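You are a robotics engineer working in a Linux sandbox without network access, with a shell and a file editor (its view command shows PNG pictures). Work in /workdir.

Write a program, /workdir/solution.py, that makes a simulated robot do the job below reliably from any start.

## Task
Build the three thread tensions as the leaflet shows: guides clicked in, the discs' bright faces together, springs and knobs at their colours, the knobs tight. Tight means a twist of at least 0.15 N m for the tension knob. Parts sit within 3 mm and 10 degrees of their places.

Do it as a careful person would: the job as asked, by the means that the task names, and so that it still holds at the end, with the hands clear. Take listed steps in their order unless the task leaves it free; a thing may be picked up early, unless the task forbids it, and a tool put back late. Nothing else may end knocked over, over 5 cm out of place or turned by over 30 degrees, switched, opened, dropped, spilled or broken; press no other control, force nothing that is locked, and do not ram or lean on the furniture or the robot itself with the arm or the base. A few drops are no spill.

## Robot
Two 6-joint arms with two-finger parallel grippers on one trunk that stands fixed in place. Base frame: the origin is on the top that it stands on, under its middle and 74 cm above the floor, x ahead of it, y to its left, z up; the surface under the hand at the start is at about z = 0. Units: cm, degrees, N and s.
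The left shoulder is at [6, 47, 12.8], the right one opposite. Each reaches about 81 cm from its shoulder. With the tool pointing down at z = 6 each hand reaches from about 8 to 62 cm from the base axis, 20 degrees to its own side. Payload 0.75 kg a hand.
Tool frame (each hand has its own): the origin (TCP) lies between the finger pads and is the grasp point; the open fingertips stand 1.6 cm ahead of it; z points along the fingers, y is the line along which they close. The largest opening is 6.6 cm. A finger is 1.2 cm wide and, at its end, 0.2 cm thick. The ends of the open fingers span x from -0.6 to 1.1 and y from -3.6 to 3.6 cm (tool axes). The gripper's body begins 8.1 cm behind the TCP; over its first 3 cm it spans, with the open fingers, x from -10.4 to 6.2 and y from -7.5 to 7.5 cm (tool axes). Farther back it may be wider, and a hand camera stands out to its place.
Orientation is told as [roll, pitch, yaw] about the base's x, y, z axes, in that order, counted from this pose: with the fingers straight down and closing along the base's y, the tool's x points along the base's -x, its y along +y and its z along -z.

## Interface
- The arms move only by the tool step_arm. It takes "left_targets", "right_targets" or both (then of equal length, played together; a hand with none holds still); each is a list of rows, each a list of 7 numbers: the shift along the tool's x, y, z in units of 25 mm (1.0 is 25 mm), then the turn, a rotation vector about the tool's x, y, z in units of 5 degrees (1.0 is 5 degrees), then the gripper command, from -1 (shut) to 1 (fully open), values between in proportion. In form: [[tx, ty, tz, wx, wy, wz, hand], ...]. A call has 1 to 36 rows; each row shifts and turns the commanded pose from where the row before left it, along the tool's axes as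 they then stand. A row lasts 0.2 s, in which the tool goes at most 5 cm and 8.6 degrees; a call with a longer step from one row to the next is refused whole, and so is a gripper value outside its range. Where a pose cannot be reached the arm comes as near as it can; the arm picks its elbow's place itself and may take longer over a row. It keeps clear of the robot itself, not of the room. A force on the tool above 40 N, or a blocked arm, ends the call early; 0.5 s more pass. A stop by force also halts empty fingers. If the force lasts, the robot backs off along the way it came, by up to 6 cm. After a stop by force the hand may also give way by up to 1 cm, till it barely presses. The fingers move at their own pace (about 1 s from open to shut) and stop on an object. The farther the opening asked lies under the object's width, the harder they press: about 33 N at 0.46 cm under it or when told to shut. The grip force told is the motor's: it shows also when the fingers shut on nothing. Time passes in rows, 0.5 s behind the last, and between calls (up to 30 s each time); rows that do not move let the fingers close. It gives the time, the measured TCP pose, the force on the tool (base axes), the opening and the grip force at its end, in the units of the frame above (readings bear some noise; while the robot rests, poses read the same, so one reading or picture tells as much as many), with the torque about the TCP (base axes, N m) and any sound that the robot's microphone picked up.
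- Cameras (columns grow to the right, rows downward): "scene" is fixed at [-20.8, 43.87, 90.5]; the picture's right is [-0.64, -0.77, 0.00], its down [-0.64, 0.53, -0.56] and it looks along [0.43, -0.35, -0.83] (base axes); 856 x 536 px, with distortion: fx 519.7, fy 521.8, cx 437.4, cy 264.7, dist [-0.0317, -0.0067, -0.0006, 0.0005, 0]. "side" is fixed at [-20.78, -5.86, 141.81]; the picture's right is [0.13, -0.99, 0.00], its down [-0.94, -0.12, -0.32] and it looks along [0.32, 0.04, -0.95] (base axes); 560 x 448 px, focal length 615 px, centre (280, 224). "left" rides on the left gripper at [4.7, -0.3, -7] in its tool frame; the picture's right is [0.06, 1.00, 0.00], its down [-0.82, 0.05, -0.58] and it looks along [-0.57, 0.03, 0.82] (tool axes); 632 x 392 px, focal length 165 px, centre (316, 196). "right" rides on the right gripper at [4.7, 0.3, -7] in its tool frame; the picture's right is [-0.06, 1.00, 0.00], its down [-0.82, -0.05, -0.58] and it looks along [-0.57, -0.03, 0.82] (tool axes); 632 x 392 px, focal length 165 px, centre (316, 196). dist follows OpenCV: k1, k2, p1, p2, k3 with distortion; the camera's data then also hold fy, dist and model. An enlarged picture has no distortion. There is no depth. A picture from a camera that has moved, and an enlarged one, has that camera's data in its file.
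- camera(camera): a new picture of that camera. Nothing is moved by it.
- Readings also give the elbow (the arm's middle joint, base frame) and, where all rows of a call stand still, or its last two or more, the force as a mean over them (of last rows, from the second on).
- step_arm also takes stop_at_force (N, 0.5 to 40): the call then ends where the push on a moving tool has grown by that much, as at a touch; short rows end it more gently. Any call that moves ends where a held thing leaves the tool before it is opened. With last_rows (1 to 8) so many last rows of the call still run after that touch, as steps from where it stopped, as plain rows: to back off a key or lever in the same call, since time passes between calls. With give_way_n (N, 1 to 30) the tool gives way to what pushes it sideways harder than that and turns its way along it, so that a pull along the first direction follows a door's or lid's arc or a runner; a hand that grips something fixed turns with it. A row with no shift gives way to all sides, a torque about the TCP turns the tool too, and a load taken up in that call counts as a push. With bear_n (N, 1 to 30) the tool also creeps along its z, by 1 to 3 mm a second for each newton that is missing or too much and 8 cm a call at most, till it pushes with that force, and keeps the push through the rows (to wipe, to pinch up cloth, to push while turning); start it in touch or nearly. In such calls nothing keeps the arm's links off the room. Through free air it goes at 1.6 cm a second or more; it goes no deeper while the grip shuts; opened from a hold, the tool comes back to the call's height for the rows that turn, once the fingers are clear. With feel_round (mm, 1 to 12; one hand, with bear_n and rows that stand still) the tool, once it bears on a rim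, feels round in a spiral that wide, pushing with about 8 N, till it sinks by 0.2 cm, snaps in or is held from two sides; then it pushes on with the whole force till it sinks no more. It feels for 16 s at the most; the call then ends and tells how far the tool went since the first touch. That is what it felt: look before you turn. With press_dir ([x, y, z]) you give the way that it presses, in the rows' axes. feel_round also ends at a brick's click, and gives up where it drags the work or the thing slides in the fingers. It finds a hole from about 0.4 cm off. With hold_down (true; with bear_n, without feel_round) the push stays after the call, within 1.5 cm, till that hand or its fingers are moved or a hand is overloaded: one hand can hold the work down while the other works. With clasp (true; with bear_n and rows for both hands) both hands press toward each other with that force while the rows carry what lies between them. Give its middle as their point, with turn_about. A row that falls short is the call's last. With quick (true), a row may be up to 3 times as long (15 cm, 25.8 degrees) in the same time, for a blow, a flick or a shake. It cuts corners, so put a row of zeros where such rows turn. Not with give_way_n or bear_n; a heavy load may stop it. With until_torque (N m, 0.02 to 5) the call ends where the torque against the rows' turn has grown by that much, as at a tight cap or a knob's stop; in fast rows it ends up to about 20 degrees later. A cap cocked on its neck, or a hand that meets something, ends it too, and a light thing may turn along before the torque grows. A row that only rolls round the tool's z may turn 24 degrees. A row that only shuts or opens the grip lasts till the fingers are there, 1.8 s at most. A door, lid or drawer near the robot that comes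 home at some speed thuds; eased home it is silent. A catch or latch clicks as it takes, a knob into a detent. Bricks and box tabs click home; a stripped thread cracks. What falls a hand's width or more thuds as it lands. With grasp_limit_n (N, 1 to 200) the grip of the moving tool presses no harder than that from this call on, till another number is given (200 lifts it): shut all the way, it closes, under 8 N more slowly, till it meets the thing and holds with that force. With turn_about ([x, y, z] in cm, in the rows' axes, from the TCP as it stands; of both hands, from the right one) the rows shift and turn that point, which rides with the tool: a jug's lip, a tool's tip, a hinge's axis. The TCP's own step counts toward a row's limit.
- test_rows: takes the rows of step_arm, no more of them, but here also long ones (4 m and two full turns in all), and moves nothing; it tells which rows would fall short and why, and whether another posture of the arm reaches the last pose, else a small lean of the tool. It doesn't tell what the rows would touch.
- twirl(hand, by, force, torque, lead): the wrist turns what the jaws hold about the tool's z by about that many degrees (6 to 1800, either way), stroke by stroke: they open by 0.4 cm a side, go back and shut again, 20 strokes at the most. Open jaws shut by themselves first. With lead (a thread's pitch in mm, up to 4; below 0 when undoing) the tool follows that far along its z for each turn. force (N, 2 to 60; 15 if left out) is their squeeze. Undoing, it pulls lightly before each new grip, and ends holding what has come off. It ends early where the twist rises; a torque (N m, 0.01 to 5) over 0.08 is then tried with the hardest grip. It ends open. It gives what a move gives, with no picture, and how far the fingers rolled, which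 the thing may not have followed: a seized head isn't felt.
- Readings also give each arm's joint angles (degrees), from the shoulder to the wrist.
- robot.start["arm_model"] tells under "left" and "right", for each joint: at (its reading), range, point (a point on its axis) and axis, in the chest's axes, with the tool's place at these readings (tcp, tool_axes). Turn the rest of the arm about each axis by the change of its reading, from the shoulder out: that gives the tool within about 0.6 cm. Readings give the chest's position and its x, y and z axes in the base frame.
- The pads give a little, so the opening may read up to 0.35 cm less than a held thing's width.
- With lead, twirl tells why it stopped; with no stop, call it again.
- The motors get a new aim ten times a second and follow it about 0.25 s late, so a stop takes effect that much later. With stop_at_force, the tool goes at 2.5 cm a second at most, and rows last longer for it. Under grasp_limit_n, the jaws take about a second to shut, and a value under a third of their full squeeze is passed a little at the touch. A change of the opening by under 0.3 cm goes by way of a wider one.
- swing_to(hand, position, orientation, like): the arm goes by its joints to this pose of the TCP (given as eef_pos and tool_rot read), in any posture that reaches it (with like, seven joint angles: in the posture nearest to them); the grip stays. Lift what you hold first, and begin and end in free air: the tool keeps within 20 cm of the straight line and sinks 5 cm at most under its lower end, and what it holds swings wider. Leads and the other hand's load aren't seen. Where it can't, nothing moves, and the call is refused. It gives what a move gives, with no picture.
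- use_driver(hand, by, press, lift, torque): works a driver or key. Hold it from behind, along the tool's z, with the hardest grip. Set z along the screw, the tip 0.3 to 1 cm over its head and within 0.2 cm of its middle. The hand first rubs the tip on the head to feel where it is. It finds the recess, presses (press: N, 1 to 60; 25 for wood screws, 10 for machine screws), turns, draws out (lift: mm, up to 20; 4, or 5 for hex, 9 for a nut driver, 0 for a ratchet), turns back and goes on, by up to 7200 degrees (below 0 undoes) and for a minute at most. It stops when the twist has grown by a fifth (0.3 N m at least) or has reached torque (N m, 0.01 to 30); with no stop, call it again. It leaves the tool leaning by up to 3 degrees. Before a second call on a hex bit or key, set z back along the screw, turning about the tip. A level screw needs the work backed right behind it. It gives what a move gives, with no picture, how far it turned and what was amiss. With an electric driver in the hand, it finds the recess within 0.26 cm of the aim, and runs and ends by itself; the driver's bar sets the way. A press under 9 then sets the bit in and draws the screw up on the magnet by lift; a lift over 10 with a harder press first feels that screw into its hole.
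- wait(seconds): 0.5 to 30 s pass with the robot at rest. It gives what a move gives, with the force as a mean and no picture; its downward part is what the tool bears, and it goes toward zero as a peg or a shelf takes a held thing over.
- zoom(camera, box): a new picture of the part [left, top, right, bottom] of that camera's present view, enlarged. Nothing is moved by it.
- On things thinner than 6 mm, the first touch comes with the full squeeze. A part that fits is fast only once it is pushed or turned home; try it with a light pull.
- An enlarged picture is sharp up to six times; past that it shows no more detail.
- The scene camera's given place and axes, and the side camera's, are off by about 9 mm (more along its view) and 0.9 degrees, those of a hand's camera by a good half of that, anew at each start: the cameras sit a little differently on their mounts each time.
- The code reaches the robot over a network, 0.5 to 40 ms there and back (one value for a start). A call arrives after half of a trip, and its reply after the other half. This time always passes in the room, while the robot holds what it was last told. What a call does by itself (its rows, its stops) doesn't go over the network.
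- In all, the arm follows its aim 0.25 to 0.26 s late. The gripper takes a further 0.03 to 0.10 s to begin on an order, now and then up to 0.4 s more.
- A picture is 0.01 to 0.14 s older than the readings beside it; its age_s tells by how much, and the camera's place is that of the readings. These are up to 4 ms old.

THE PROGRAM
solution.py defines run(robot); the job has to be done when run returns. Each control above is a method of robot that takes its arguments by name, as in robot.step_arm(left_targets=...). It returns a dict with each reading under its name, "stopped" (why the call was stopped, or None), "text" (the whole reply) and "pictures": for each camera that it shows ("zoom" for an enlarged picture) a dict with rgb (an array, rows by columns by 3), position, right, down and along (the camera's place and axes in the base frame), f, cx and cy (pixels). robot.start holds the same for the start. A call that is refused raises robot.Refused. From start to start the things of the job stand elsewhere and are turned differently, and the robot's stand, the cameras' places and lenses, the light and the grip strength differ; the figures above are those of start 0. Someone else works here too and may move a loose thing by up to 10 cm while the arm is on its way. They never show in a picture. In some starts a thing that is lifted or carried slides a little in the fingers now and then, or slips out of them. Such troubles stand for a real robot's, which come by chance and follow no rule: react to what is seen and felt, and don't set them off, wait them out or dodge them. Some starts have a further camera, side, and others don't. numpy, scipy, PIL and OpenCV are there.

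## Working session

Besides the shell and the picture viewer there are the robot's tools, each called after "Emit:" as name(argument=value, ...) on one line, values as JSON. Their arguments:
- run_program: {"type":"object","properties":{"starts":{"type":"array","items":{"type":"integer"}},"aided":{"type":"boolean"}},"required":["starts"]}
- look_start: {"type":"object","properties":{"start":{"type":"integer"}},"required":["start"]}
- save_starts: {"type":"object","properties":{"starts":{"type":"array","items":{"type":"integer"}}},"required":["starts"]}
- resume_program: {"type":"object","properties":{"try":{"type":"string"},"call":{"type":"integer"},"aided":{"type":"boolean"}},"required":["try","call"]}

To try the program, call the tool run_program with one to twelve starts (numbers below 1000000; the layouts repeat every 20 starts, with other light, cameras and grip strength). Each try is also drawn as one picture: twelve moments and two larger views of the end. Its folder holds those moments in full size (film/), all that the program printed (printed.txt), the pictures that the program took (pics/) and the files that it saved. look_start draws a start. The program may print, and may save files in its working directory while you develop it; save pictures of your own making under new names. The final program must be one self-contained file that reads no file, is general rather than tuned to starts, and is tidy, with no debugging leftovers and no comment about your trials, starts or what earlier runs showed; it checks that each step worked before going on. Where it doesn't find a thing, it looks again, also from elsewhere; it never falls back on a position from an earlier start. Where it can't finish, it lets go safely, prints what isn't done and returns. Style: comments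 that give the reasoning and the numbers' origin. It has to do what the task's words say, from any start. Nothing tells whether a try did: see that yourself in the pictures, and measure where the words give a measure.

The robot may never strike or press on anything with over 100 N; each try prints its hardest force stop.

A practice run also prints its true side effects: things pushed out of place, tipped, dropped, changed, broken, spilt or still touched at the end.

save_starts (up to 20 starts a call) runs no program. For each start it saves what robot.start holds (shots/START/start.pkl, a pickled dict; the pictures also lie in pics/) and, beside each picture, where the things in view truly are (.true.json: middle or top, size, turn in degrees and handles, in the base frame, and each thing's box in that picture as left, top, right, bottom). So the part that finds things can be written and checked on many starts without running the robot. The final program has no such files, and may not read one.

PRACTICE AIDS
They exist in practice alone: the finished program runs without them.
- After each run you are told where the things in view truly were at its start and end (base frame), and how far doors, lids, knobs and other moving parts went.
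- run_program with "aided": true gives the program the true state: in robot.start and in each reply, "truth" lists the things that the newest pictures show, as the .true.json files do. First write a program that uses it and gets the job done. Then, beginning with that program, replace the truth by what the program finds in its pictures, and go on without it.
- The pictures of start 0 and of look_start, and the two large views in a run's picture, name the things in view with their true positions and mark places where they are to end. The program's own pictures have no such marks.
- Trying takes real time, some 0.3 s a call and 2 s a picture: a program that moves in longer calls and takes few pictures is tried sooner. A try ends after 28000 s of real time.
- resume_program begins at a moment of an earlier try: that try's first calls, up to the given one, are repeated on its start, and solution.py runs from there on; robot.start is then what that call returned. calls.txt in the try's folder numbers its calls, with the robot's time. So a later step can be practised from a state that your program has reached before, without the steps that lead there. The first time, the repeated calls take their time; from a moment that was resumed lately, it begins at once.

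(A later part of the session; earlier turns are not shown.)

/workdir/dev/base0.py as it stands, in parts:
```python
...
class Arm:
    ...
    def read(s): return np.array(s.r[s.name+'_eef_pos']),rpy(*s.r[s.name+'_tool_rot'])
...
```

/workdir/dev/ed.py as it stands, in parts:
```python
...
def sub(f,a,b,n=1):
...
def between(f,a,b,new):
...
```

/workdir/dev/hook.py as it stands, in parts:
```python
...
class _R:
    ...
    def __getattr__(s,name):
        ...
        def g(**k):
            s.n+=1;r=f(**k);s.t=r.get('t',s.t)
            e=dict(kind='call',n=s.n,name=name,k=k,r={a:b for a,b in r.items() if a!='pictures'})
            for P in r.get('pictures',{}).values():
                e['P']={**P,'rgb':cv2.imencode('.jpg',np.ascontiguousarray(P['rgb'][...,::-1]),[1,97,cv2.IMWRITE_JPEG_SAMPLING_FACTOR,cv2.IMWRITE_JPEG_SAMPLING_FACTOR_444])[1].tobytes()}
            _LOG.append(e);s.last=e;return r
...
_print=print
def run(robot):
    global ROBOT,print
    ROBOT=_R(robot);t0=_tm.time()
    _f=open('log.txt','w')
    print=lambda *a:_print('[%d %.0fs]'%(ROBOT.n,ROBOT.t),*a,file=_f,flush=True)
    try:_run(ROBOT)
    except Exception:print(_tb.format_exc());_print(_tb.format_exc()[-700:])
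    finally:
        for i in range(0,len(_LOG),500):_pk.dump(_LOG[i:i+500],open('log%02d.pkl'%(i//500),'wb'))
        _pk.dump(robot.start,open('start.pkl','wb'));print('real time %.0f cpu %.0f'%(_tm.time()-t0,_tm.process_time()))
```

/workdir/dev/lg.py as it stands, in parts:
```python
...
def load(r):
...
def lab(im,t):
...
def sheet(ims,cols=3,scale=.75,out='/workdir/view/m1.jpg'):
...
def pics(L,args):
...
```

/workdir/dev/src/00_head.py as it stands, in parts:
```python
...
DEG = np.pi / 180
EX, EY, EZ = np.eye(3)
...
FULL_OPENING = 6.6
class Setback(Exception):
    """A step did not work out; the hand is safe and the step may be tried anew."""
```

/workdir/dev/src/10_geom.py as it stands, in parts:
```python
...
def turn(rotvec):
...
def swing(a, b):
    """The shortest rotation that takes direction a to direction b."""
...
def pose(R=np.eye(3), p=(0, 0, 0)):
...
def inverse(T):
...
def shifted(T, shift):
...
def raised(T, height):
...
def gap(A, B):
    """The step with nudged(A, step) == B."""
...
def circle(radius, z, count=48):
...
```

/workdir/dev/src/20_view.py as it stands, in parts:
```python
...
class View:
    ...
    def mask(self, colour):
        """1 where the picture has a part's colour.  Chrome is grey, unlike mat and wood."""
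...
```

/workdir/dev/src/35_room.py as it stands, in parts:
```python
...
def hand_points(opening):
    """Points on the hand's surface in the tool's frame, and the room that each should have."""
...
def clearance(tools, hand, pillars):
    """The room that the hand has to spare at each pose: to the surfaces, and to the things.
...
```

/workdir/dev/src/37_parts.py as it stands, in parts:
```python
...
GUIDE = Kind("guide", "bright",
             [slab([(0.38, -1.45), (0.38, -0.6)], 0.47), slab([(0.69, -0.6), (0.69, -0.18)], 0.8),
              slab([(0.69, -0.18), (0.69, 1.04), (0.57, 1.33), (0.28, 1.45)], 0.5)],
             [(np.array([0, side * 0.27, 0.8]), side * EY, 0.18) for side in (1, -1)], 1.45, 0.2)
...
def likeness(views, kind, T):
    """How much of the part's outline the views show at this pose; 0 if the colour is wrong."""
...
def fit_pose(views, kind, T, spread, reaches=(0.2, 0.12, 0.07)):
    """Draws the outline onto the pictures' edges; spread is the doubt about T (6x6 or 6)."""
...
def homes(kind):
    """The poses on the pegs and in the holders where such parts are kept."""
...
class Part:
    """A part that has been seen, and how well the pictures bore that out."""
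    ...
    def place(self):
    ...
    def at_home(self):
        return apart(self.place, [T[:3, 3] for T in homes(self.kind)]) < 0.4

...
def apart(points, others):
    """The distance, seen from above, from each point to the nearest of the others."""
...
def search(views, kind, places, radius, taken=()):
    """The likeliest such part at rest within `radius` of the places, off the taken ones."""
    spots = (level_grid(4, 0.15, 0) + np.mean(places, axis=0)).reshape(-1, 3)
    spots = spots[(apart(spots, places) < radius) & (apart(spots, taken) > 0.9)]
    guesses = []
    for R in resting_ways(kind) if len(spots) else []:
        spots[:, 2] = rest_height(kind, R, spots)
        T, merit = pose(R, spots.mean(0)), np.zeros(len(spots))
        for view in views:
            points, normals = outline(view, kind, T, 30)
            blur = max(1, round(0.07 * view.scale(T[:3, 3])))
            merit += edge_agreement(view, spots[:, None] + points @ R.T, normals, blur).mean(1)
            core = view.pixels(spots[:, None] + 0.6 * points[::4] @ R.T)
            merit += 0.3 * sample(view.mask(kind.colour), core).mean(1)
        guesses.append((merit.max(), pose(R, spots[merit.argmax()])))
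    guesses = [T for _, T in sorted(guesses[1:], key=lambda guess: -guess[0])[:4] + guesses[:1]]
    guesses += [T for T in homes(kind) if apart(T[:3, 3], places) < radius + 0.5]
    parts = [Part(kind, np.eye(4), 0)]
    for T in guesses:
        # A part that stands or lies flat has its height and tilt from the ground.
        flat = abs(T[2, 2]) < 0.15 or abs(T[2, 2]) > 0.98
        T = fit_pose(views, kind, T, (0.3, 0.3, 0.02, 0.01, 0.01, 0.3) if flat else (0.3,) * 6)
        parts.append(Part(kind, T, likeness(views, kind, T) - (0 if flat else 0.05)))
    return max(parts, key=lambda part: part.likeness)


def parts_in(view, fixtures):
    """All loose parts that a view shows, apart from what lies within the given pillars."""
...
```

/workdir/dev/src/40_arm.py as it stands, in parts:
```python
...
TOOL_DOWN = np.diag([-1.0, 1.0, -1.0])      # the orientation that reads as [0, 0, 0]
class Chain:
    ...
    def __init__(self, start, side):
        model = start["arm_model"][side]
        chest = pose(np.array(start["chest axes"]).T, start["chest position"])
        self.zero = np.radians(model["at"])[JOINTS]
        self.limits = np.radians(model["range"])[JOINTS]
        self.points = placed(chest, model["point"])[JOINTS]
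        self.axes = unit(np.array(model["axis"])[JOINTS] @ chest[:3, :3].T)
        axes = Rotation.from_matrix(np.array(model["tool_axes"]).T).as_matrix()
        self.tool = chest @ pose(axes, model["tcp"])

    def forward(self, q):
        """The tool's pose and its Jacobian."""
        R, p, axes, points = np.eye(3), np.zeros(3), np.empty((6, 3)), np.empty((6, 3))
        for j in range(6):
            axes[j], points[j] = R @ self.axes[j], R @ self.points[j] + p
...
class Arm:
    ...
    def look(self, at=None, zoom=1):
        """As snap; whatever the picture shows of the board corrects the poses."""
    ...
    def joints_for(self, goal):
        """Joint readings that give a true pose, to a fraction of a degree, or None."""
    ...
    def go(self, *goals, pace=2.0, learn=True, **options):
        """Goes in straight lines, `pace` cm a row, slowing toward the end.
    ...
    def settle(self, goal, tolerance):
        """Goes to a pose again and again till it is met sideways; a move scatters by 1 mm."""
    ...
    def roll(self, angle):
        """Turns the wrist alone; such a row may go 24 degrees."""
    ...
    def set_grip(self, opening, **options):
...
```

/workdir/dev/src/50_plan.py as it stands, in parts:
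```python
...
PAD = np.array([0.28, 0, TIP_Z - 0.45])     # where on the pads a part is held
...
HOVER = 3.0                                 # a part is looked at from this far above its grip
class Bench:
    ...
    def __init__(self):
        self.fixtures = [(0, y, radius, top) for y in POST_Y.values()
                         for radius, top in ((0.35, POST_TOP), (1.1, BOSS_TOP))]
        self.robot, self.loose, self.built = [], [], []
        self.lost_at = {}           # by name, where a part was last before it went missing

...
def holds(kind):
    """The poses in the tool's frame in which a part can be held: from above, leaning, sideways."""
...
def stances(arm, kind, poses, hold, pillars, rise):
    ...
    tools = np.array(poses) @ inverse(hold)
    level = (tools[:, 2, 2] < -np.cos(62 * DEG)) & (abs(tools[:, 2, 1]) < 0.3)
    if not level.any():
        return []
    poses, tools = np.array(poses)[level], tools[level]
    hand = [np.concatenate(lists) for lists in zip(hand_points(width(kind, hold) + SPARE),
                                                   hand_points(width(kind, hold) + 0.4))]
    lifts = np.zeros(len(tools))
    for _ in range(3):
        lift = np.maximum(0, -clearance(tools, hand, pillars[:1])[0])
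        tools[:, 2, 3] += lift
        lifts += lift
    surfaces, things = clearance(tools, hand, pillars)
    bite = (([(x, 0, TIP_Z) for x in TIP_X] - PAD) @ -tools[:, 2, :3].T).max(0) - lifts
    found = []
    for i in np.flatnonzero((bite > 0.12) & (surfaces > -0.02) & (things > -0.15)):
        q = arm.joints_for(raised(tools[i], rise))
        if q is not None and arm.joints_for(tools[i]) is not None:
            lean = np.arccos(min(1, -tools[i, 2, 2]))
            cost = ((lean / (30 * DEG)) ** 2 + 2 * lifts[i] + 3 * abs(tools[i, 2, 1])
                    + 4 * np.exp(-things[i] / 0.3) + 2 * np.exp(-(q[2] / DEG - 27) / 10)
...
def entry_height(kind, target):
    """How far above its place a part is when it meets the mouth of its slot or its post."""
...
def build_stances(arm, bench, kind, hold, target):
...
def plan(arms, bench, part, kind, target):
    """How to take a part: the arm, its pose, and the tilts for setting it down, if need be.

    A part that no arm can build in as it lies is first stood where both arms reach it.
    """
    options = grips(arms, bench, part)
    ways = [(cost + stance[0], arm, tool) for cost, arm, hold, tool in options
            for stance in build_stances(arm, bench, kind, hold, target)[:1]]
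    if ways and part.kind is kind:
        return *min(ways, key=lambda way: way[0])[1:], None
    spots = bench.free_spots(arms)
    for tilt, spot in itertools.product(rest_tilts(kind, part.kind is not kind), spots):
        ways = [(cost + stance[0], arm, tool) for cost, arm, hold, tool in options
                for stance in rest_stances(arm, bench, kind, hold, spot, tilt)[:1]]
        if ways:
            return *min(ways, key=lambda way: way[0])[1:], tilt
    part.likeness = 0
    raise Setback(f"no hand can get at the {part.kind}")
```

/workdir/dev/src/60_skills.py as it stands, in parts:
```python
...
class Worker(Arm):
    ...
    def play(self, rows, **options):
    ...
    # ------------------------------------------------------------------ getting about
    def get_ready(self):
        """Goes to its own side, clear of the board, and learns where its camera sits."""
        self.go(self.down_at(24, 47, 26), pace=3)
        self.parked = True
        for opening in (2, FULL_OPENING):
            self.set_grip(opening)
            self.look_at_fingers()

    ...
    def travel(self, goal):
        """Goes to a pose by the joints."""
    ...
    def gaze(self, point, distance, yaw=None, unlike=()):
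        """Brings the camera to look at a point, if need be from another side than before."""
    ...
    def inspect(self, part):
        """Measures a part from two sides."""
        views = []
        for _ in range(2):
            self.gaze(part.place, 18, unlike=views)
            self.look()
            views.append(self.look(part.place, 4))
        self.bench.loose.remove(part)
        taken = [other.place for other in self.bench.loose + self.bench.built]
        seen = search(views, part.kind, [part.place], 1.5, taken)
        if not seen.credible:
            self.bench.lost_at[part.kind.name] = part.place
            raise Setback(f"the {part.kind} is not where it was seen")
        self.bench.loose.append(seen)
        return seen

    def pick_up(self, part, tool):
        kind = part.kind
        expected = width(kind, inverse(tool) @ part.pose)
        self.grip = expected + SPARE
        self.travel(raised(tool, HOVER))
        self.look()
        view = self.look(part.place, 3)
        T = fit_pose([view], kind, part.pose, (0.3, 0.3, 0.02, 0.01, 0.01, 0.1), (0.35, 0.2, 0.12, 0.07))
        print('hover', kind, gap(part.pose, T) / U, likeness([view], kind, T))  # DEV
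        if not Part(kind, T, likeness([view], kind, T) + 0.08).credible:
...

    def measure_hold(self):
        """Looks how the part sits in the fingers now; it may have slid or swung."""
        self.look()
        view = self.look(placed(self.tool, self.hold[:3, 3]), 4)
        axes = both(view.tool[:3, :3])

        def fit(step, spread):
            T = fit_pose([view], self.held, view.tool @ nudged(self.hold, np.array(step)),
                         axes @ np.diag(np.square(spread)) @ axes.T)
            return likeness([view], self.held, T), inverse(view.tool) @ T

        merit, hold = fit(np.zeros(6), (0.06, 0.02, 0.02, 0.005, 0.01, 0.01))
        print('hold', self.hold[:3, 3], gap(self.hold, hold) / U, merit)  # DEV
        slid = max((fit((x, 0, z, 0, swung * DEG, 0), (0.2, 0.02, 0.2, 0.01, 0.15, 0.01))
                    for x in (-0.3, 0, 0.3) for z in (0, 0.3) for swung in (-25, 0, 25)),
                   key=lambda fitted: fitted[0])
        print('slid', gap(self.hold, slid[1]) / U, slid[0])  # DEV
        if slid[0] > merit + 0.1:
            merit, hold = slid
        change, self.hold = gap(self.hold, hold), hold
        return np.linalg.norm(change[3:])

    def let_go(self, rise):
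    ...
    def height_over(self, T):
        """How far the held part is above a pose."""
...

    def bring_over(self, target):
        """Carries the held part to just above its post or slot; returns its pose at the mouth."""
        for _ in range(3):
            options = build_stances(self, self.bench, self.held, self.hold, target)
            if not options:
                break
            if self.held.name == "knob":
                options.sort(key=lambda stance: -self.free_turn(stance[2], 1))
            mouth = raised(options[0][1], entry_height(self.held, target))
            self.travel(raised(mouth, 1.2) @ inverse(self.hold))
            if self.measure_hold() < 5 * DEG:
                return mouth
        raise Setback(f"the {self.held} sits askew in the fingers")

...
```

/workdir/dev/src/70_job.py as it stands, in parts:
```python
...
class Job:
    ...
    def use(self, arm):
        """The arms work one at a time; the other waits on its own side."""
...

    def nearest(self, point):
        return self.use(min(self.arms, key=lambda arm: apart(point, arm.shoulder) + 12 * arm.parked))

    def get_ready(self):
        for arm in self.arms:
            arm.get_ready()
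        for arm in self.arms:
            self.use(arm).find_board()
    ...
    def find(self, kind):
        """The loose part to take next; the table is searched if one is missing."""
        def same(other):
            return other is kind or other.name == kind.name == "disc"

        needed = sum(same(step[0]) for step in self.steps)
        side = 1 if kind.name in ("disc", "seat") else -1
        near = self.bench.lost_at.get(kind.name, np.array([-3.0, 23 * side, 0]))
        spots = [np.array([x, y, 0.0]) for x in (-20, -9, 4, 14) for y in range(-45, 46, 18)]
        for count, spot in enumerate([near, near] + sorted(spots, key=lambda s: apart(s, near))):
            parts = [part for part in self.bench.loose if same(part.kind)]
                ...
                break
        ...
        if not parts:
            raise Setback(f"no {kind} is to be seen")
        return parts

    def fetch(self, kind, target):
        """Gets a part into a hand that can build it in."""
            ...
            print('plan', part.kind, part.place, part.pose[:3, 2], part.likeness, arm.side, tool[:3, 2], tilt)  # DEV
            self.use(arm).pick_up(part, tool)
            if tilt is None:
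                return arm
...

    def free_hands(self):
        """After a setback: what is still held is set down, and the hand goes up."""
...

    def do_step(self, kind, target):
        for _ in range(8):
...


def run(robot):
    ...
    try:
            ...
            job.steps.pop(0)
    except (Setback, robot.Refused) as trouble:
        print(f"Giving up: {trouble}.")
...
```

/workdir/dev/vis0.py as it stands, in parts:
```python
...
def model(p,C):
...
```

```bash
cd /workdir/dev; python3 - <<'E'
from ed import *
sub('40_arm.py','''        self.tool = chest @ pose(axes, model["tcp"])
''','''        self.tool = chest @ pose(axes, model["tcp"])

    def rolled(self, q):
        """The last joint's angle about the tool's z; the two arms count it opposite ways."""
        return q[5] * np.sign(self.axes[5] @ self.tool[:3, 2])
''')
sub('37_parts.py','''    return max(parts, key=lambda part: part.likeness)


def parts_in''','''    # From one side, a part on its peg looks much like one on the mat behind the peg.
    return max(parts, key=lambda part: part.likeness + 0.2 * part.at_home)


def parts_in''')
sub('37_parts.py','''        return apart(self.place, [T[:3, 3] for T in homes(self.kind)]) < 0.4''','''        return self.upright and any(abs(self.place - T[:3, 3]).max() < 0.4 for T in homes(self.kind))''')
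sub('60_skills.py','''        for _ in range(3):
            self.go(tool, pace=0.6, learn=False)
            if abs(gap(self.tool, tool)[:3]).max() < 0.1:
                break
''','''        aim = tool
        for _ in range(4):
            self.go(aim, pace=0.6, learn=False)
            miss = gap(self.tool, tool)[:3]
            if abs(miss).max() < 0.11:
                break
            aim = shifted(aim, np.clip(miss / 2, -0.1, 0.1))
''')
sub('60_skills.py','def pick_up(self, part, tool):\n','def take_hold(self, part, tool):\n        """Looks at a part once more from just above, and grips it."""\n')
sub('60_skills.py','''        self.bench.loose.remove(part)
        self.go(raised(self.tool, HOVER), pace=0.6)
''','')
sub('60_skills.py','def measure_hold(self):','def measure_hold(self, in_doubt=False):')
sub('60_skills.py','''        if slid[0] > merit + 0.1:''','''        # A guide is seen edge on, which tells little; it is taken to have slid only after a miss.
        if slid[0] > merit + 0.08 and (in_doubt or self.held is not GUIDE):''')
between('60_skills.py','    def bring_over',None,'''    def bring_over(self, target, in_doubt):
        """Carries the held part to just above its post or slot.

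        Returns the pose that it is to end in, turned as suits the hand.
        """
        for _ in range(3):
            options = build_stances(self, self.bench, self.held, self.hold, target)
            if not options:
                break
            if self.held.name == "knob":
                options.sort(key=lambda way: -self.free_turn(way[2], self.joints_for(way[2]), 1))
            end = options[0][1]
            self.travel(raised(end, entry_height(self.held, end) + 1.2) @ inverse(self.hold))
            if self.measure_hold(in_doubt) < 5 * DEG:
                return end
        raise Setback(f"the {self.held} sits askew in the fingers")

    def enter(self, end):
        """Feels the held part into the mouth of its slot or onto its post; tells if it is in.

        The push is only half a cm, some 4 N: more would swing a disc out of the fingers.
        """
        # A guide sticks in its slot's chamfer; the others must pass that of the post.
        depth = 0.1 if self.held is GUIDE else 0.3
        mouth = raised(end, entry_height(self.held, end))
        aim = mouth @ inverse(self.hold)
        self.settle(raised(aim, 0.3), 0.06)
        push = raised(aim, -0.55)
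        for radius in (0, 0.12, 0.18, 0.25):
            ring = [shifted(push, step) for step in circle(radius, 0, 6) if radius]
            self.go(*ring, push, pace=0.3 + 4 * radius, learn=False)
            print('enter', self.height_over(mouth), gap(aim, self.tool) / U)  # DEV
            if self.height_over(mouth) < -depth:
                return True
            if self.height_over(mouth) < -0.1:      # the chamfer has it and will centre it
                push = raised(push, -0.12)
            else:
                push = shifted(push, gap(self.tool, aim)[:3] * (0.7, 0.7, 0))
        return False

    def build_in(self, target):
        for attempt in range(4):
            end = self.bring_over(target, attempt > 0)
            if self.enter(end) and self.bring_home(end):
                return
            self.go(raised(self.tool, entry_height(self.held, end) + 1.2 - self.height_over(end)),
                    pace=0.6, learn=False)
        raise Setback(f"the {self.held} does not go in")

    def bring_home(self, end):
        """Takes a part that is in the mouth the rest of the way, and lets go if it gets there."""
        rise = entry_height(self.held, end) + 2
        skill = {"guide": self.click_in, "knob": self.screw_down}.get(self.held.name, self.slide_down)
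        home = skill(end)
        if home:
            self.let_go(rise)
        return home

    def slide_down(self, end):
        """The part stops a little above its place, where the fingertips are clear of the stack."""
        for height in (0.25, 0.1, 0):
            self.go(raised(end, height) @ inverse(self.hold), pace=0.4, learn=False)
            print('lowered', self.height_over(end), gap(end @ inverse(self.hold), self.tool) / U)  # DEV
            if self.height_over(end) < 0.5:
                return True
        return False

    def click_in(self, end):
        down = self.tool[:3, :3].T @ -EZ
        self.play([np.zeros(6)] * 6, bear_n=20, feel_round=3, press_dir=down.tolist())
        print('pressed', self.height_over(end), "snap" in self.reply["text"])  # DEV
        return "snap" in self.reply["text"] or self.height_over(end) < 0.1

    def free_turn(self, tool, q, way):
        """How far the wrist can roll from a pose: in one call, and with room left to tighten."""
        most = np.clip(140 * DEG - way * self.chain.rolled(q), 0.01, 261 * DEG)
        angles = np.arange(0, most, 10 * DEG)
        tools = [tool @ pose(turn(way * angle * EZ)) for angle in angles]
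        room = clearance(tools, hand_points(FULL_OPENING), self.bench.robot)[1]
        return angles[np.cumprod(room >= min(0, room[0])).sum() - 1]

    def twist(self):
        return abs(np.array(self.reply[self.side + "_moment"]) @ self.read[:3, 2])

    def stroke(self, middle):
        """Turns the held knob about its post as far as the wrist goes; tells if it is tight."""
        R = (self.tool @ self.hold)[:3, :3]
        R, arc = swing(R[:, 2], EZ) @ R, self.free_turn(self.tool, self.q, 1)
        goals = [pose(turn(-angle * EZ) @ R, middle) @ inverse(self.hold)
                 for angle in np.linspace(0, arc, int(arc / 0.138) + 2)[1:]]
        if self.go(*goals, learn=False, until_torque=0.15):
            return False
        # The wrist's friction reads as up to 0.15 N m, so 0.4 is well over the 0.15 asked for.
        for _ in range(15):
            print('tighten', self.q[5] / DEG, self.twist(), self.opening)  # DEV
            if self.twist() >= 0.4 or self.chain.rolled(self.q) > 166 * DEG:
                break
            self.roll(4 * DEG)
        return self.twist() >= 0.36

    def regrip(self, middle):
        """Opens the fingers round a knob, rolls the wrist back and grips it square."""
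        kind, self.held = self.held, None
        self.set_grip(2 * kind.radius + 1.7)
        self.hold = pose(TOOL_DOWN, PAD - (0.08, 0, 0.1))

        def square():
            R = swing(self.tool[:3, 2], -EZ) @ self.tool[:3, :3]
            return pose(R, middle - R @ self.hold[:3, 3])

        if self.adrift or (abs(gap(self.tool, square())) > np.repeat([0.25, 2 * DEG], 3)).any():
            self.go(square(), learn=False)
        self.roll(-self.free_turn(self.tool, self.q, -1))
        self.settle(square(), 0.12)
        self.set_grip(0)
        self.held = kind

    def screw_down(self, end):
        # The knob rests 0.42 below the post's top, and its thread has a pitch of 0.1.
        height = min(entry_height(self.held, end) - 0.42, self.height_over(end) + 0.1)
        for count in range(20):
            start = self.chain.rolled(self.q)
            tight = self.stroke(end[:3, 3] + (height - (0.05 if count else 0.4)) * EZ)
            print('stroke', count, (self.chain.rolled(self.q) - start) / DEG, self.height_over(end), self.twist(), self.opening)  # DEV
            if tight:
                return True
            height = max(0, height - 0.1 * (self.chain.rolled(self.q) - start) / (2 * np.pi))
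            self.regrip(end[:3, 3] + height * EZ)
        kind = self.held
        self.let_go(HOVER)
        raise Setback(f"the {kind} does not get tight")

    def seen_at(self, kind, target):
        """The part as a picture shows it in its slot or on its post, at any height, or None."""
        self.gaze(target[:3, 3], 17)
        view = self.look(target[:3, 3], 4)
        parts = []
        for height in np.arange(0, entry_height(kind, target) - 0.1, 0.2):
            T = fit_pose([view], kind, raised(target, height), (0.04, 0.04, 0.08, 0.01, 0.01, 0.02),
                         (0.12, 0.07))
            parts.append(Part(kind, T, likeness([view], kind, T)))
        print('built?', kind, np.array([p.likeness for p in parts[::-1]]))  # DEV
        best = max(parts, key=lambda part: part.likeness + 0.08 * (part is parts[0]))
        return best if best.likeness > 0.48 else None


''')
sub('50_plan.py','''    part.likeness = 0
    raise Setback(f"no hand can get at the {part.kind}")
''','''    part.likeness = 0
    raise Setback(f"no hand can get at the {part.kind}")


def plan_to_finish(arms, bench, part, target):
    """How to take a part that is half way in: the arm, its pose, and the part's pose at the end."""
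    ways = [(cost, arm, end, tool) for arm in arms for hold in holds(part.kind)
            for cost, end, tool in build_stances(arm, bench, part.kind, hold, target)[:1]]
    if not ways:
        raise Setback(f"no hand can get at the {part.kind}")
    _, arm, end, tool = min(ways, key=lambda way: way[0])
    return arm, shifted(tool, part.place - end[:3, 3]), end
''')
sub('70_job.py','''            self.use(arm).pick_up(part, tool)
''','''            self.use(arm).take_hold(part, tool)
            self.bench.loose.remove(part)
            arm.go(raised(arm.tool, HOVER), pace=0.6)
''')
between('70_job.py','    def do_step','def run','''    def check(self, kind, target):
        """Whether the part is seen at its place; one that is only half way in is brought home."""
        for _ in range(3):
            part = self.nearest(target[:3, 3]).seen_at(kind, target)
            if part is None:
                return False
            if part.place[2] < target[2, 3] + 0.25 and (kind.name != "knob" or kind in self.bench.tight):
                return True
            arm, tool, end = plan_to_finish(self.arms, self.bench, part, target)
            self.use(arm).take_hold(part, tool)
            if not arm.bring_home(end):
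                break
        raise Setback(f"the {kind} does not go all the way in")

    def do_step(self, kind, target):
        for attempt in range(8):
            try:
                # A part that slipped out over its post may have fallen into place.
                if not (attempt and self.check(kind, target)):
                    self.fetch(kind, target).build_in(target)
                    if not self.check(kind, target):
                        self.bench.lost_at[kind.name] = target[:3, 3]
                        raise Setback(f"the {kind} is not seen at its place")
                self.bench.built.append(Part(kind, target))
                return True
            except Setback as setback:
                print(f"Trying again: {setback}.")
                self.free_hands()
        return False


''')
sub('70_job.py','+ 12 * arm.parked))','+ 40 * arm.parked\n                            * (apart(point, arm.shoulder) > 35)))')
between('70_job.py','    def nearest','    def get_ready','''    def nearest(self, point):
        """The arm at work if its camera gets near the point, else the nearer one."""
        reach = [apart(point, arm.shoulder) for arm in self.arms]
        reach = [0 if r < 66 and not arm.parked else r for r, arm in zip(reach, self.arms)]
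        return self.use(self.arms[np.argmin(reach)])

''')
sub('70_job.py','''            raise Setback(f"no {kind} is to be seen")''','''            raise Lost(f"no {kind} is to be seen on the table")''')
sub('70_job.py','except (Setback, robot.Refused) as trouble','except (Setback, Lost, robot.Refused) as trouble')
sub('00_head.py','''tried anew."""
''','''tried anew."""


class Lost(Exception):
    """A part is nowhere to be found, so trying anew is of no use."""
''')
sub('50_plan.py','self.robot, self.loose, self.built = [], [], []','self.robot, self.loose, self.built, self.tight = [], [], [], []')
sub('60_skills.py','''            if tight:
                return True''','''            if tight:
                self.bench.tight.append(self.held)
                return True''')
sub('../hook.py','''            s.n+=1;r=f(**k)''','''            if s.t>DEV_T or _SET[0]>DEV_SETBACKS:raise RuntimeError('dev cap')
            s.n+=1;r=f(**k)''')
sub('../hook.py','''_LOG=[]''','''_LOG=[];_SET=[0];DEV_T=globals().get('DEV_T',2200);DEV_SETBACKS=globals().get('DEV_SETBACKS',7)''')
sub('../hook.py','''    print=lambda *a:_print('[%d %.0fs]'%(ROBOT.n,ROBOT.t),*a,file=_f,flush=True)''','''    def print(*a):
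        _SET[0]+=str(a[0]).startswith('Trying');_print('[%d %.0fs]'%(ROBOT.n,ROBOT.t),*a,file=_f,flush=True)''')
E
cat > pk.py <<'E'
_ls=leaflet_steps
leaflet_steps=lambda:[_ls()[15]]
DEV_T=480;DEV_SETBACKS=2
E
cd ..; bash dev/build.sh pk.py
```

```text
(no output)
```

Emit:
run_program(starts=[1,3,9,15,12,11], aided=true)

```text
start 1: the program ran to its end; ended at 342 s after 117 calls; force stops 0; side effects: none; picture: runs/012_start1/film.png
truly, at the start (base frame, cm): tension disc middle [21.5, 11.5, 2.3], turned -90.0 degrees; tension disc middle [28.0, 11.5, 2.3], turned -90.0 degrees; spring seat middle [34.5, 11.5, 2.5], turned -90.0 degrees; tension spring middle [34.5, -26.3, 2.9], turned -90.0 degrees; tension disc middle [21.5, 17.3, 2.3], turned -90.0 degrees; tension disc middle [28.0, 17.3, 2.3], turned -90.0 degrees; spring seat middle [34.5, 17.3, 2.5], turned -90.0 degrees; tension spring middle [34.5, -32.1, 2.9], turned -90.0 degrees; tension disc middle [21.5, 23.1, 2.3], turned -90.0 degrees; tension disc middle [28.0, 23.1, 2.3], turned -90.0 degrees; spring seat middle [34.5, 23.1, 2.5], turned -90.0 degrees; tension spring middle [34.5, -20.5, 2.9], turned -90.0 degrees; tension knob middle [27.3, -36.7, 1.8], turned -119.0 degrees; thread guide middle [15.1, -18.3, 1.5], turned 165.0 degrees; tension knob middle [27.5, -20.5, 2.4], turned -90.0 degrees; thread guide middle [23.3, -23.9, 2.8], turned -112.0 degrees
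truly, at the end (base frame, cm): tension disc middle [21.5, 11.5, 2.3], turned -90.0 degrees; tension disc middle [28.0, 11.5, 2.3], turned -90.0 degrees; spring seat middle [34.5, 11.5, 2.5], turned -90.0 degrees; tension spring middle [34.5, -26.3, 2.9], turned -90.0 degrees; tension disc middle [21.5, 17.3, 2.3], turned -90.0 degrees; tension disc middle [28.0, 17.3, 2.3], turned -90.0 degrees; spring seat middle [34.5, 17.3, 2.5], turned -90.0 degrees; tension spring middle [34.5, -32.1, 2.9], turned -90.0 degrees; tension disc middle [21.5, 23.1, 2.3], turned -90.0 degrees; tension disc middle [28.0, 23.1, 2.3], turned -90.0 degrees; spring seat middle [34.5, 23.1, 2.5], turned -90.0 degrees; tension spring middle [34.5, -20.5, 2.9], turned -90.0 degrees; tension knob middle [25.1, 2.5, 8.3], turned 170.0 degrees; thread guide middle [15.1, -18.3, 1.5], turned 165.0 degrees; tension knob middle [27.5, -20.5, 2.4], turned -90.0 degrees; thread guide middle [23.3, -23.9, 2.8], turned -112.0 degrees

start 3: the program ran to its end; ended at 399 s after 144 calls; force stops 0; side effects: none; picture: runs/012_start3/film.png
truly, at the start (base frame, cm): tension disc middle [21.5, 16.5, 2.3], turned -90.0 degrees; tension disc middle [28.0, 16.5, 2.3], turned -90.0 degrees; spring seat middle [34.5, 16.5, 2.5], turned -90.0 degrees; tension spring middle [34.5, -21.3, 2.9], turned -90.0 degrees; tension disc middle [21.5, 22.3, 2.3], turned -90.0 degrees; tension disc middle [28.0, 22.3, 2.3], turned -90.0 degrees; spring seat middle [34.5, 22.3, 2.5], turned -90.0 degrees; tension spring middle [34.5, -27.1, 2.9], turned -90.0 degrees; tension disc middle [21.5, 28.1, 2.3], turned -90.0 degrees; tension disc middle [28.0, 28.1, 2.3], turned -90.0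 degrees; spring seat middle [34.5, 28.1, 2.5], turned -90.0 degrees; tension spring middle [34.5, -15.5, 2.9], turned -90.0 degrees; tension knob middle [24.8, -32.7, 1.5], turned -5.0 degrees; thread guide middle [13.4, -9.6, 1.5], turned -53.0 degrees; tension knob middle [27.5, -15.5, 2.4], turned -90.0 degrees; thread guide middle [17.3, -24.1, 2.8], turned 58.0 degrees
truly, at the end (base frame, cm): tension disc middle [21.5, 16.5, 2.3], turned -90.0 degrees; tension disc middle [28.0, 16.5, 2.3], turned -90.0 degrees; spring seat middle [34.5, 16.5, 2.5], turned -90.0 degrees; tension spring middle [34.5, -21.3, 2.9], turned -90.0 degrees; tension disc middle [21.5, 22.3, 2.3], turned -90.0 degrees; tension disc middle [28.0, 22.3, 2.3], turned -90.0 degrees; spring seat middle [34.5, 22.3, 2.5], turned -90.0 degrees; tension spring middle [34.5, -27.1, 2.9], turned -90.0 degrees; tension disc middle [21.5, 28.1, 2.3], turned -90.0 degrees; tension disc middle [28.0, 28.1, 2.3], turned -90.0 degrees; spring seat middle [34.5, 28.1, 2.5], turned -90.0 degrees; tension spring middle [34.5, -15.5, 2.9], turned -90.0 degrees; tension knob middle [25.2, 7.5, 8.3], turned -62.0 degrees; thread guide middle [13.4, -9.6, 1.5], turned -53.0 degrees; tension knob middle [27.5, -15.5, 2.4], turned -90.0 degrees; thread guide middle [17.3, -24.1, 2.8], turned 58.0 degrees

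start 9: the program ran to its end; ended at 397 s after 131 calls; force stops 0; side effects: none; picture: runs/012_start9/film.png
truly, at the start (base frame, cm): tension disc middle [11.5, 16.5, 2.3], turned -90.0 degrees; tension disc middle [18.0, 16.5, 2.3], turned -90.0 degrees; spring seat middle [24.5, 16.5, 2.5], turned -90.0 degrees; tension spring middle [24.5, -21.3, 2.9], turned -90.0 degrees; tension disc middle [11.5, 22.3, 2.3], turned -90.0 degrees; tension disc middle [18.0, 22.3, 2.3], turned -90.0 degrees; spring seat middle [24.5, 22.3, 2.5], turned -90.0 degrees; tension spring middle [24.5, -27.1, 2.9], turned -90.0 degrees; tension disc middle [11.5, 28.1, 2.3], turned -90.0 degrees; tension disc middle [18.0, 28.1, 2.3], turned -90.0 degrees; spring seat middle [24.5, 28.1, 2.5], turned -90.0 degrees; tension spring middle [24.5, -15.5, 2.9], turned -90.0 degrees; tension knob middle [15.0, -31.9, 1.7], turned 155.0 degrees; thread guide middle [2.7, -12.3, 1.5], turned -89.0 degrees; tension knob middle [16.8, -16.6, 2.4], turned 6.0 degrees; thread guide middle [8.3, -23.5, 2.8], turned 107.0 degrees
truly, at the end (base frame, cm): tension disc middle [11.5, 16.5, 2.3], turned -90.0 degrees; tension disc middle [18.0, 16.5, 2.3], turned -90.0 degrees; spring seat middle [24.5, 16.5, 2.5], turned -90.0 degrees; tension spring middle [24.5, -21.3, 2.9], turned -90.0 degrees; tension disc middle [11.5, 22.3, 2.3], turned -90.0 degrees; tension disc middle [18.0, 22.3, 2.3], turned -90.0 degrees; spring seat middle [24.5, 22.3, 2.5], turned -90.0 degrees; tension spring middle [24.5, -27.1, 2.9], turned -90.0 degrees; tension disc middle [11.5, 28.1, 2.3], turned -90.0 degrees; tension disc middle [18.0, 28.1, 2.3], turned -90.0 degrees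; spring seat middle [24.5, 28.1, 2.5], turned -90.0 degrees; tension spring middle [24.5, -15.5, 2.9], turned -90.0 degrees; tension knob middle [15.2, 7.5, 8.3], turned -55.0 degrees; thread guide middle [2.7, -12.3, 1.5], turned -89.0 degrees; tension knob middle [16.8, -16.6, 2.4], turned 6.0 degrees; thread guide middle [8.3, -23.5, 2.8], turned 107.0 degrees

start 15: the program ran to its end; ended at 379 s after 131 calls; force stops 0; side effects: none; picture: runs/012_start15/film.png
truly, at the start (base frame, cm): tension disc middle [11.5, 16.5, 2.3], turned -90.0 degrees; tension disc middle [18.0, 16.5, 2.3], turned -90.0 degrees; spring seat middle [24.5, 16.5, 2.5], turned -90.0 degrees; tension spring middle [24.5, -21.3, 2.9], turned -90.0 degrees; tension disc middle [11.5, 22.3, 2.3], turned -90.0 degrees; tension disc middle [18.0, 22.3, 2.3], turned -90.0 degrees; spring seat middle [24.5, 22.3, 2.5], turned -90.0 degrees; tension spring middle [24.5, -27.1, 2.9], turned -90.0 degrees; tension disc middle [11.5, 28.1, 2.3], turned -90.0 degrees; tension disc middle [18.0, 28.1, 2.3], turned -90.0 degrees; spring seat middle [24.5, 28.1, 2.5], turned -90.0 degrees; tension spring middle [24.5, -15.5, 2.9], turned -90.0 degrees; tension knob middle [22.8, -31.8, 1.8], turned 67.0 degrees; thread guide middle [7.8, -15.0, 2.8], turned 149.0 degrees; tension knob middle [17.5, -15.5, 2.4], turned -90.0 degrees; thread guide middle [10.0, -18.7, 2.8], turned -147.0 degrees
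truly, at the end (base frame, cm): tension disc middle [11.5, 16.5, 2.3], turned -90.0 degrees; tension disc middle [18.0, 16.5, 2.3], turned -90.0 degrees; spring seat middle [24.5, 16.5, 2.5], turned -90.0 degrees; tension spring middle [24.5, -21.3, 2.9], turned -90.0 degrees; tension disc middle [11.5, 22.3, 2.3], turned -90.0 degrees; tension disc middle [18.0, 22.3, 2.3], turned -90.0 degrees; spring seat middle [24.5, 22.3, 2.5], turned -90.0 degrees; tension spring middle [24.5, -27.1, 2.9], turned -90.0 degrees; tension disc middle [11.5, 28.1, 2.3], turned -90.0 degrees; tension disc middle [18.0, 28.1, 2.3], turned -90.0 degrees; spring seat middle [24.5, 28.1, 2.5], turned -90.0 degrees; tension spring middle [24.5, -15.5, 2.9], turned -90.0 degrees; tension knob middle [15.2, 7.5, 8.3], turned -1.0 degrees; thread guide middle [7.8, -15.0, 2.8], turned 149.0 degrees; tension knob middle [17.5, -15.5, 2.4], turned -90.0 degrees; thread guide middle [10.0, -18.7, 2.8], turned -147.0 degrees

start 12: the program ran to its end; ended at 340 s after 133 calls; force stops 0; side effects: none; picture: runs/012_start12/film.png
truly, at the start (base frame, cm): tension disc middle [11.5, 11.5, 2.3], turned -90.0 degrees; tension disc middle [18.0, 11.5, 2.3], turned -90.0 degrees; spring seat middle [24.5, 11.5, 2.5], turned -90.0 degrees; tension spring middle [24.5, -26.3, 2.9], turned -90.0 degrees; tension disc middle [11.5, 17.3, 2.3], turned -90.0 degrees; tension disc middle [18.0, 17.3, 2.3], turned -90.0 degrees; spring seat middle [24.5, 17.3, 2.5], turned -90.0 degrees; tension spring middle [24.5, -32.1, 2.9], turned -90.0 degrees; tension disc middle [11.5, 23.1, 2.3], turned -90.0 degrees; tension disc middle [18.0, 23.1, 2.3], turned -90.0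 degrees; spring seat middle [24.5, 23.1, 2.5], turned -90.0 degrees; tension spring middle [24.5, -20.5, 2.9], turned -90.0 degrees; tension knob middle [18.4, -38.3, 1.1], turned 26.0 degrees; thread guide middle [6.0, -17.4, 1.5], turned -157.0 degrees; tension knob middle [17.5, -20.5, 2.4], turned -90.0 degrees; thread guide middle [12.7, -22.7, 2.8], turned -104.0 degrees
truly, at the end (base frame, cm): tension disc middle [11.5, 11.5, 2.3], turned -90.0 degrees; tension disc middle [18.0, 11.5, 2.3], turned -90.0 degrees; spring seat middle [24.5, 11.5, 2.5], turned -90.0 degrees; tension spring middle [24.5, -26.3, 2.9], turned -90.0 degrees; tension disc middle [11.5, 17.3, 2.3], turned -90.0 degrees; tension disc middle [18.0, 17.3, 2.3], turned -90.0 degrees; spring seat middle [24.5, 17.3, 2.5], turned -90.0 degrees; tension spring middle [24.5, -32.1, 2.9], turned -90.0 degrees; tension disc middle [11.5, 23.1, 2.3], turned -90.0 degrees; tension disc middle [18.0, 23.1, 2.3], turned -90.0 degrees; spring seat middle [24.5, 23.1, 2.5], turned -90.0 degrees; tension spring middle [24.5, -20.5, 2.9], turned -90.0 degrees; tension knob middle [15.2, 2.5, 8.3], turned -156.0 degrees; thread guide middle [6.0, -17.4, 1.5], turned -157.0 degrees; tension knob middle [17.5, -20.5, 2.4], turned -90.0 degrees; thread guide middle [12.7, -22.7, 2.8], turned -104.0 degrees

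start 11: the program ran to its end; ended at 247 s after 86 calls; force stops 0; side effects: none; picture: runs/012_start11/film.png
truly, at the start (base frame, cm): tension disc middle [11.5, 21.5, 2.3], turned -90.0 degrees; tension disc middle [18.0, 21.5, 2.3], turned -90.0 degrees; spring seat middle [24.5, 21.5, 2.5], turned -90.0 degrees; tension spring middle [24.5, -16.3, 2.9], turned -90.0 degrees; tension disc middle [11.5, 27.3, 2.3], turned -90.0 degrees; tension disc middle [18.0, 27.3, 2.3], turned -90.0 degrees; spring seat middle [24.5, 27.3, 2.5], turned -90.0 degrees; tension spring middle [24.5, -22.1, 2.9], turned -90.0 degrees; tension disc middle [11.5, 33.1, 2.3], turned -90.0 degrees; tension disc middle [18.0, 33.1, 2.3], turned -90.0 degrees; spring seat middle [24.5, 33.1, 2.5], turned -90.0 degrees; tension spring middle [24.5, -10.5, 2.9], turned -90.0 degrees; tension knob middle [19.3, -25.1, 2.4], turned 82.0 degrees; thread guide middle [3.7, -12.2, 1.5], turned -1.0 degrees; tension knob middle [17.5, -10.5, 2.4], turned -90.0 degrees; thread guide middle [3.7, -13.7, 0.4], turned 120.0 degrees
truly, at the end (base frame, cm): tension disc middle [11.5, 21.5, 2.3], turned -90.0 degrees; tension disc middle [18.0, 21.5, 2.3], turned -90.0 degrees; spring seat middle [24.5, 21.5, 2.5], turned -90.0 degrees; tension spring middle [24.5, -16.3, 2.9], turned -90.0 degrees; tension disc middle [11.5, 27.3, 2.3], turned -90.0 degrees; tension disc middle [18.0, 27.3, 2.3], turned -90.0 degrees; spring seat middle [24.5, 27.3, 2.5], turned -90.0 degrees; tension spring middle [24.5, -22.1, 2.9], turned -90.0 degrees; tension disc middle [11.5, 33.1, 2.3], turned -90.0 degrees; tension disc middle [18.0, 33.1, 2.3], turned -90.0 degrees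; spring seat middle [24.5, 33.1, 2.5], turned -90.0 degrees; tension spring middle [24.5, -10.5, 2.9], turned -90.0 degrees; tension knob middle [31.5, 6.4, 2.4], turned -45.0 degrees; thread guide middle [3.7, -12.2, 1.5], turned -1.0 degrees; tension knob middle [17.5, -10.5, 2.4], turned -90.0 degrees; thread guide middle [3.7, -13.7, 0.4], turned 120.0 degrees
  ~~~~~~~~~~~~~~~^^
  File "solution.py", line 1739, in free_hands
    arm.set_grip(max(arm.grip, 2))
    ~~~~~~~~~~~~^^^^^^^^^^^^^^^^^^
  File "solution.py", line 1085, in set_grip
    self.play([np.zeros(6)], **options)
    ~~~~~~~~~^^^^^^^^^^^^^^^^^^^^^^^^^^
  File "solution.py", line 1280, in play
    done = super().play(rows, **options)
  File "solution.py", line 1006, in play
    self.take(self.robot.step_arm(**targets, **options))
              ~~~~~~~~~~~~~~~~~~~^^^^^^^^^^^^^^^^^^^^^^
  File "solution.py", line 1812, in g
    if s.t>DEV_T or _SET[0]>DEV_SETBACKS:raise RuntimeError('dev cap')
                                         ^^^^^^^^^^^^^^^^^^^^^^^^^^^^^
RuntimeError: dev cap
```

```bash
cd /workdir; wc -l dev/src/*; for s in 1 3 9 15 12 11; do tail -1 runs/012_start$s/log.txt; done; cd dev; python3 st.py 012_start{1,3,9,15,12,11}; cd ..; grep '^\[' runs/012_start11/log.txt | cut -c1-200 | tail -n +2| head -24; grep -h "stroke" runs/012_start1/log.txt | cut -c1-120; for s in 1 3 9 15 12; do grep -h "tighten" runs/012_start$s/log.txt | awk '{printf "%.0f:%.2f ",$4,$5}'; grep "stroke" runs/012_start$s/log.txt | awk '{s+=$5} END {print " total",s}'; done
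```

```text
   56 dev/src/00_head.py
   86 dev/src/10_geom.py
  288 dev/src/20_view.py
   65 dev/src/35_room.py
  273 dev/src/37_parts.py
  319 dev/src/40_arm.py
  177 dev/src/50_plan.py
  382 dev/src/60_skills.py
  145 dev/src/70_job.py
 1791 total
[117 342s] real time 577 cpu 68
[144 399s] real time 611 cpu 58
[131 397s] real time 613 cpu 75
[131 379s] real time 606 cpu 79
[133 340s] real time 549 cpu 48
[86 247s] real time 319 cpu 71
== 012_start1

  45 ye knob R26 hov0.88 |x0.36+0.05 z1.22 m0.79 s(+0.04 +0.03 +1 0.79) e-0.43 B0.83
== 012_start3

  45 ye knob R52 hov0.85 |x0.21+0.00 z1.09 m0.00 s(-0.05 -0.18 -11 0.00)
  65 ye knob L 0 hov0.84 |x0.25+0.02 z1.05 m0.78 s(-0.02 +0.11 -0 0.79) e-0.18 e-0.43 B0.60
== 012_start9

  45 ye knob R16 hov0.95 |x0.33-0.01 z1.12 m0.79 s(-0.13 +0.01 -7 0.85)
  63 ye knob L 0 hov0.87 |x0.15-0.02 z1.13 m0.82 s(-0.05 +0.07 -1 0.82) e-0.49 B0.59
== 012_start15

  44 ye knob R23 hov0.87 |x0.24-0.03 z1.16 m0.78 s(+0.00 -0.10 +0 0.80) e-0.50 B0.86
== 012_start12

  39 ye knob R 0 hov0.87 |x0.29+0.03 z1.26 m0.00 s(-0.27 +0.12 -18 0.00) e-0.44 B0.81
== 012_start11

  39 ye knob R 8 hov0.89 |x0.23-0.07 z1.12 m0.75 s(-0.08 +0.03 +1 0.76) e-0.44 !the way leads out of the arm's |x0.16-0.01 z1.13 m0.77 s(-0.01 +0.01 +0 0.78) B0.00
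  70 ye knob L 0 hov0.00 !the yellow knob does not lie a B0.00 !the yellow knob is not where i
[39 114s] plan yellow knob [  4.12 -30.61   2.4 ] [-0.  0.  1.] 0.8595477983131493 right [-0.17  0.01 -0.99] None
[42 127s] hover yellow knob [-0.08  0.01 -0.    0.19 -0.1  -2.51] 0.8852615613363937
[44 130s] at grip [-0.1  -0.1  -0.01 -0.05 -0.03 -0.07]
[45 132s] gripped 2.87 2.96 [-0.07 -0.07 -0.02  0.05 -0.04 -0.09]
[50 148s] hold [0.23 0.   1.12] [-0.07 -0.01  0.02  0.02  0.27 -0.02] 0.7480705918263212
[50 148s] slid [-0.08 -0.01  0.03  0.15  0.54  0.  ] 0.7632297959781921
[58 158s] enter -0.4401493025194636 [-0.   -0.01 -0.44  0.11 -0.03 -0.02]
[58 158s] Trying again: the way leads out of the arm's reach.
[62 164s] hold [ 0.16 -0.01  1.13] [-0.01 -0.    0.   -0.01  0.24  0.01] 0.7703511026546437
[62 164s] slid [-0.01  0.    0.01 -0.08  0.31  0.02] 0.7763108067388034
[64 168s] set down [-0.06  0.04 -0.03  0.15 -0.1   0.24]
[70 199s] built? yellow knob [0. 0. 0. 0. 0.]
[70 199s] plan yellow knob [ 9.   -4.97  2.4 ] [ 0. -0.  1.] 0.9053236475270281 left [-0.  0. -1.] None
[76 229s] hover yellow knob [0. 0. 0. 0. 0. 0.] 0.0
[76 229s] Trying again: the yellow knob does not lie as it did.
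[80 237s] built? yellow knob [0. 0. 0. 0. 0.]
[86 247s] Trying again: the yellow knob is not where it was seen.
[86 247s] Traceback (most recent call last):
[86 247s] real time 319 cpu 71
[62 191s] stroke 0 264.5745523922845 0.4680757604169248 0.042293263243365124 2.88
[70 211s] stroke 1 259.73818678383986 0.3650659676310273 0.12029110625509294 2.87
[75 229s] stroke 2 259.5161204467771 0.43468811030096255 0.13755351216159836 2.86
[81 249s] stroke 3 259.6906840521462 0.3572940920735874 0.10022941865721126 2.89
[86 264s] stroke 4 259.607864242432 0.30964832745852355 0.10969842414750247 2.89
[91 282s] stroke 5 259.25619795934693 0.06714377565737628 0.108087711068623 2.9
[97 298s] stroke 6 259.669964466064 0.09000804707392618 0.03980447588053752 2.9
[102 313s] stroke 7 259.66050822262457 0.09592204604362742 0.07688111798229916 2.9
[110 326s] stroke 8 83.4535340114342 0.05967076316711051 0.44955393823275347 2.87
-39:0.33 -36:0.45  total 2165.17
37:0.30 35:0.52  total 2163.26
33:0.27 30:0.28 27:0.56  total 2165.7
-20:0.31 -18:0.37 -14:0.47  total 2173.88
-92:0.30 -90:0.36 -86:0.43  total 2166.44
```

```bash
cd /workdir; for s in 1 3 9 15 12 11; do stat -c '%y' runs/012_start$s/pics/$(ls runs/012_start$s/pics | head -1) runs/012_start$s/log.txt runs/012_start$s/film.png | cut -c12-19 | xargs; done; cd dev; python3 - <<'E'
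from lg import *
ims=[]
for r,ns in (('012_start11',(76,86,50)),('012_start12',(49,)),('012_start3',(56,70))):
    L=load(r)
    for n in pics(L,ns):
        v=view(L[n]);print(r,n,L[n]['balance']);ims+=[lab(v.rgb,n),lab(np.dstack([v.mask('yellow')*255,v.mask('bright')*255,v.mask('dark')*255]),n)]
sheet(ims,4,.6)
E
```

```text
00:00:00 14:46:20 00:00:00
00:00:00 14:47:11 00:00:00
00:00:00 14:47:11 00:00:00
00:00:00 14:46:49 00:00:00
00:00:00 14:45:53 00:00:00
00:00:00 14:42:03 00:00:00
012_start11 76 [0.96 1.01 1.03]
012_start11 86 [0.96 1.01 1.03]
012_start11 50 [1.07 0.99 0.94]
012_start12 52 [0.97 1.   1.03]
012_start3 57 [0.95 1.01 1.04]
012_start3 70 [0.95 1.01 1.04]
```

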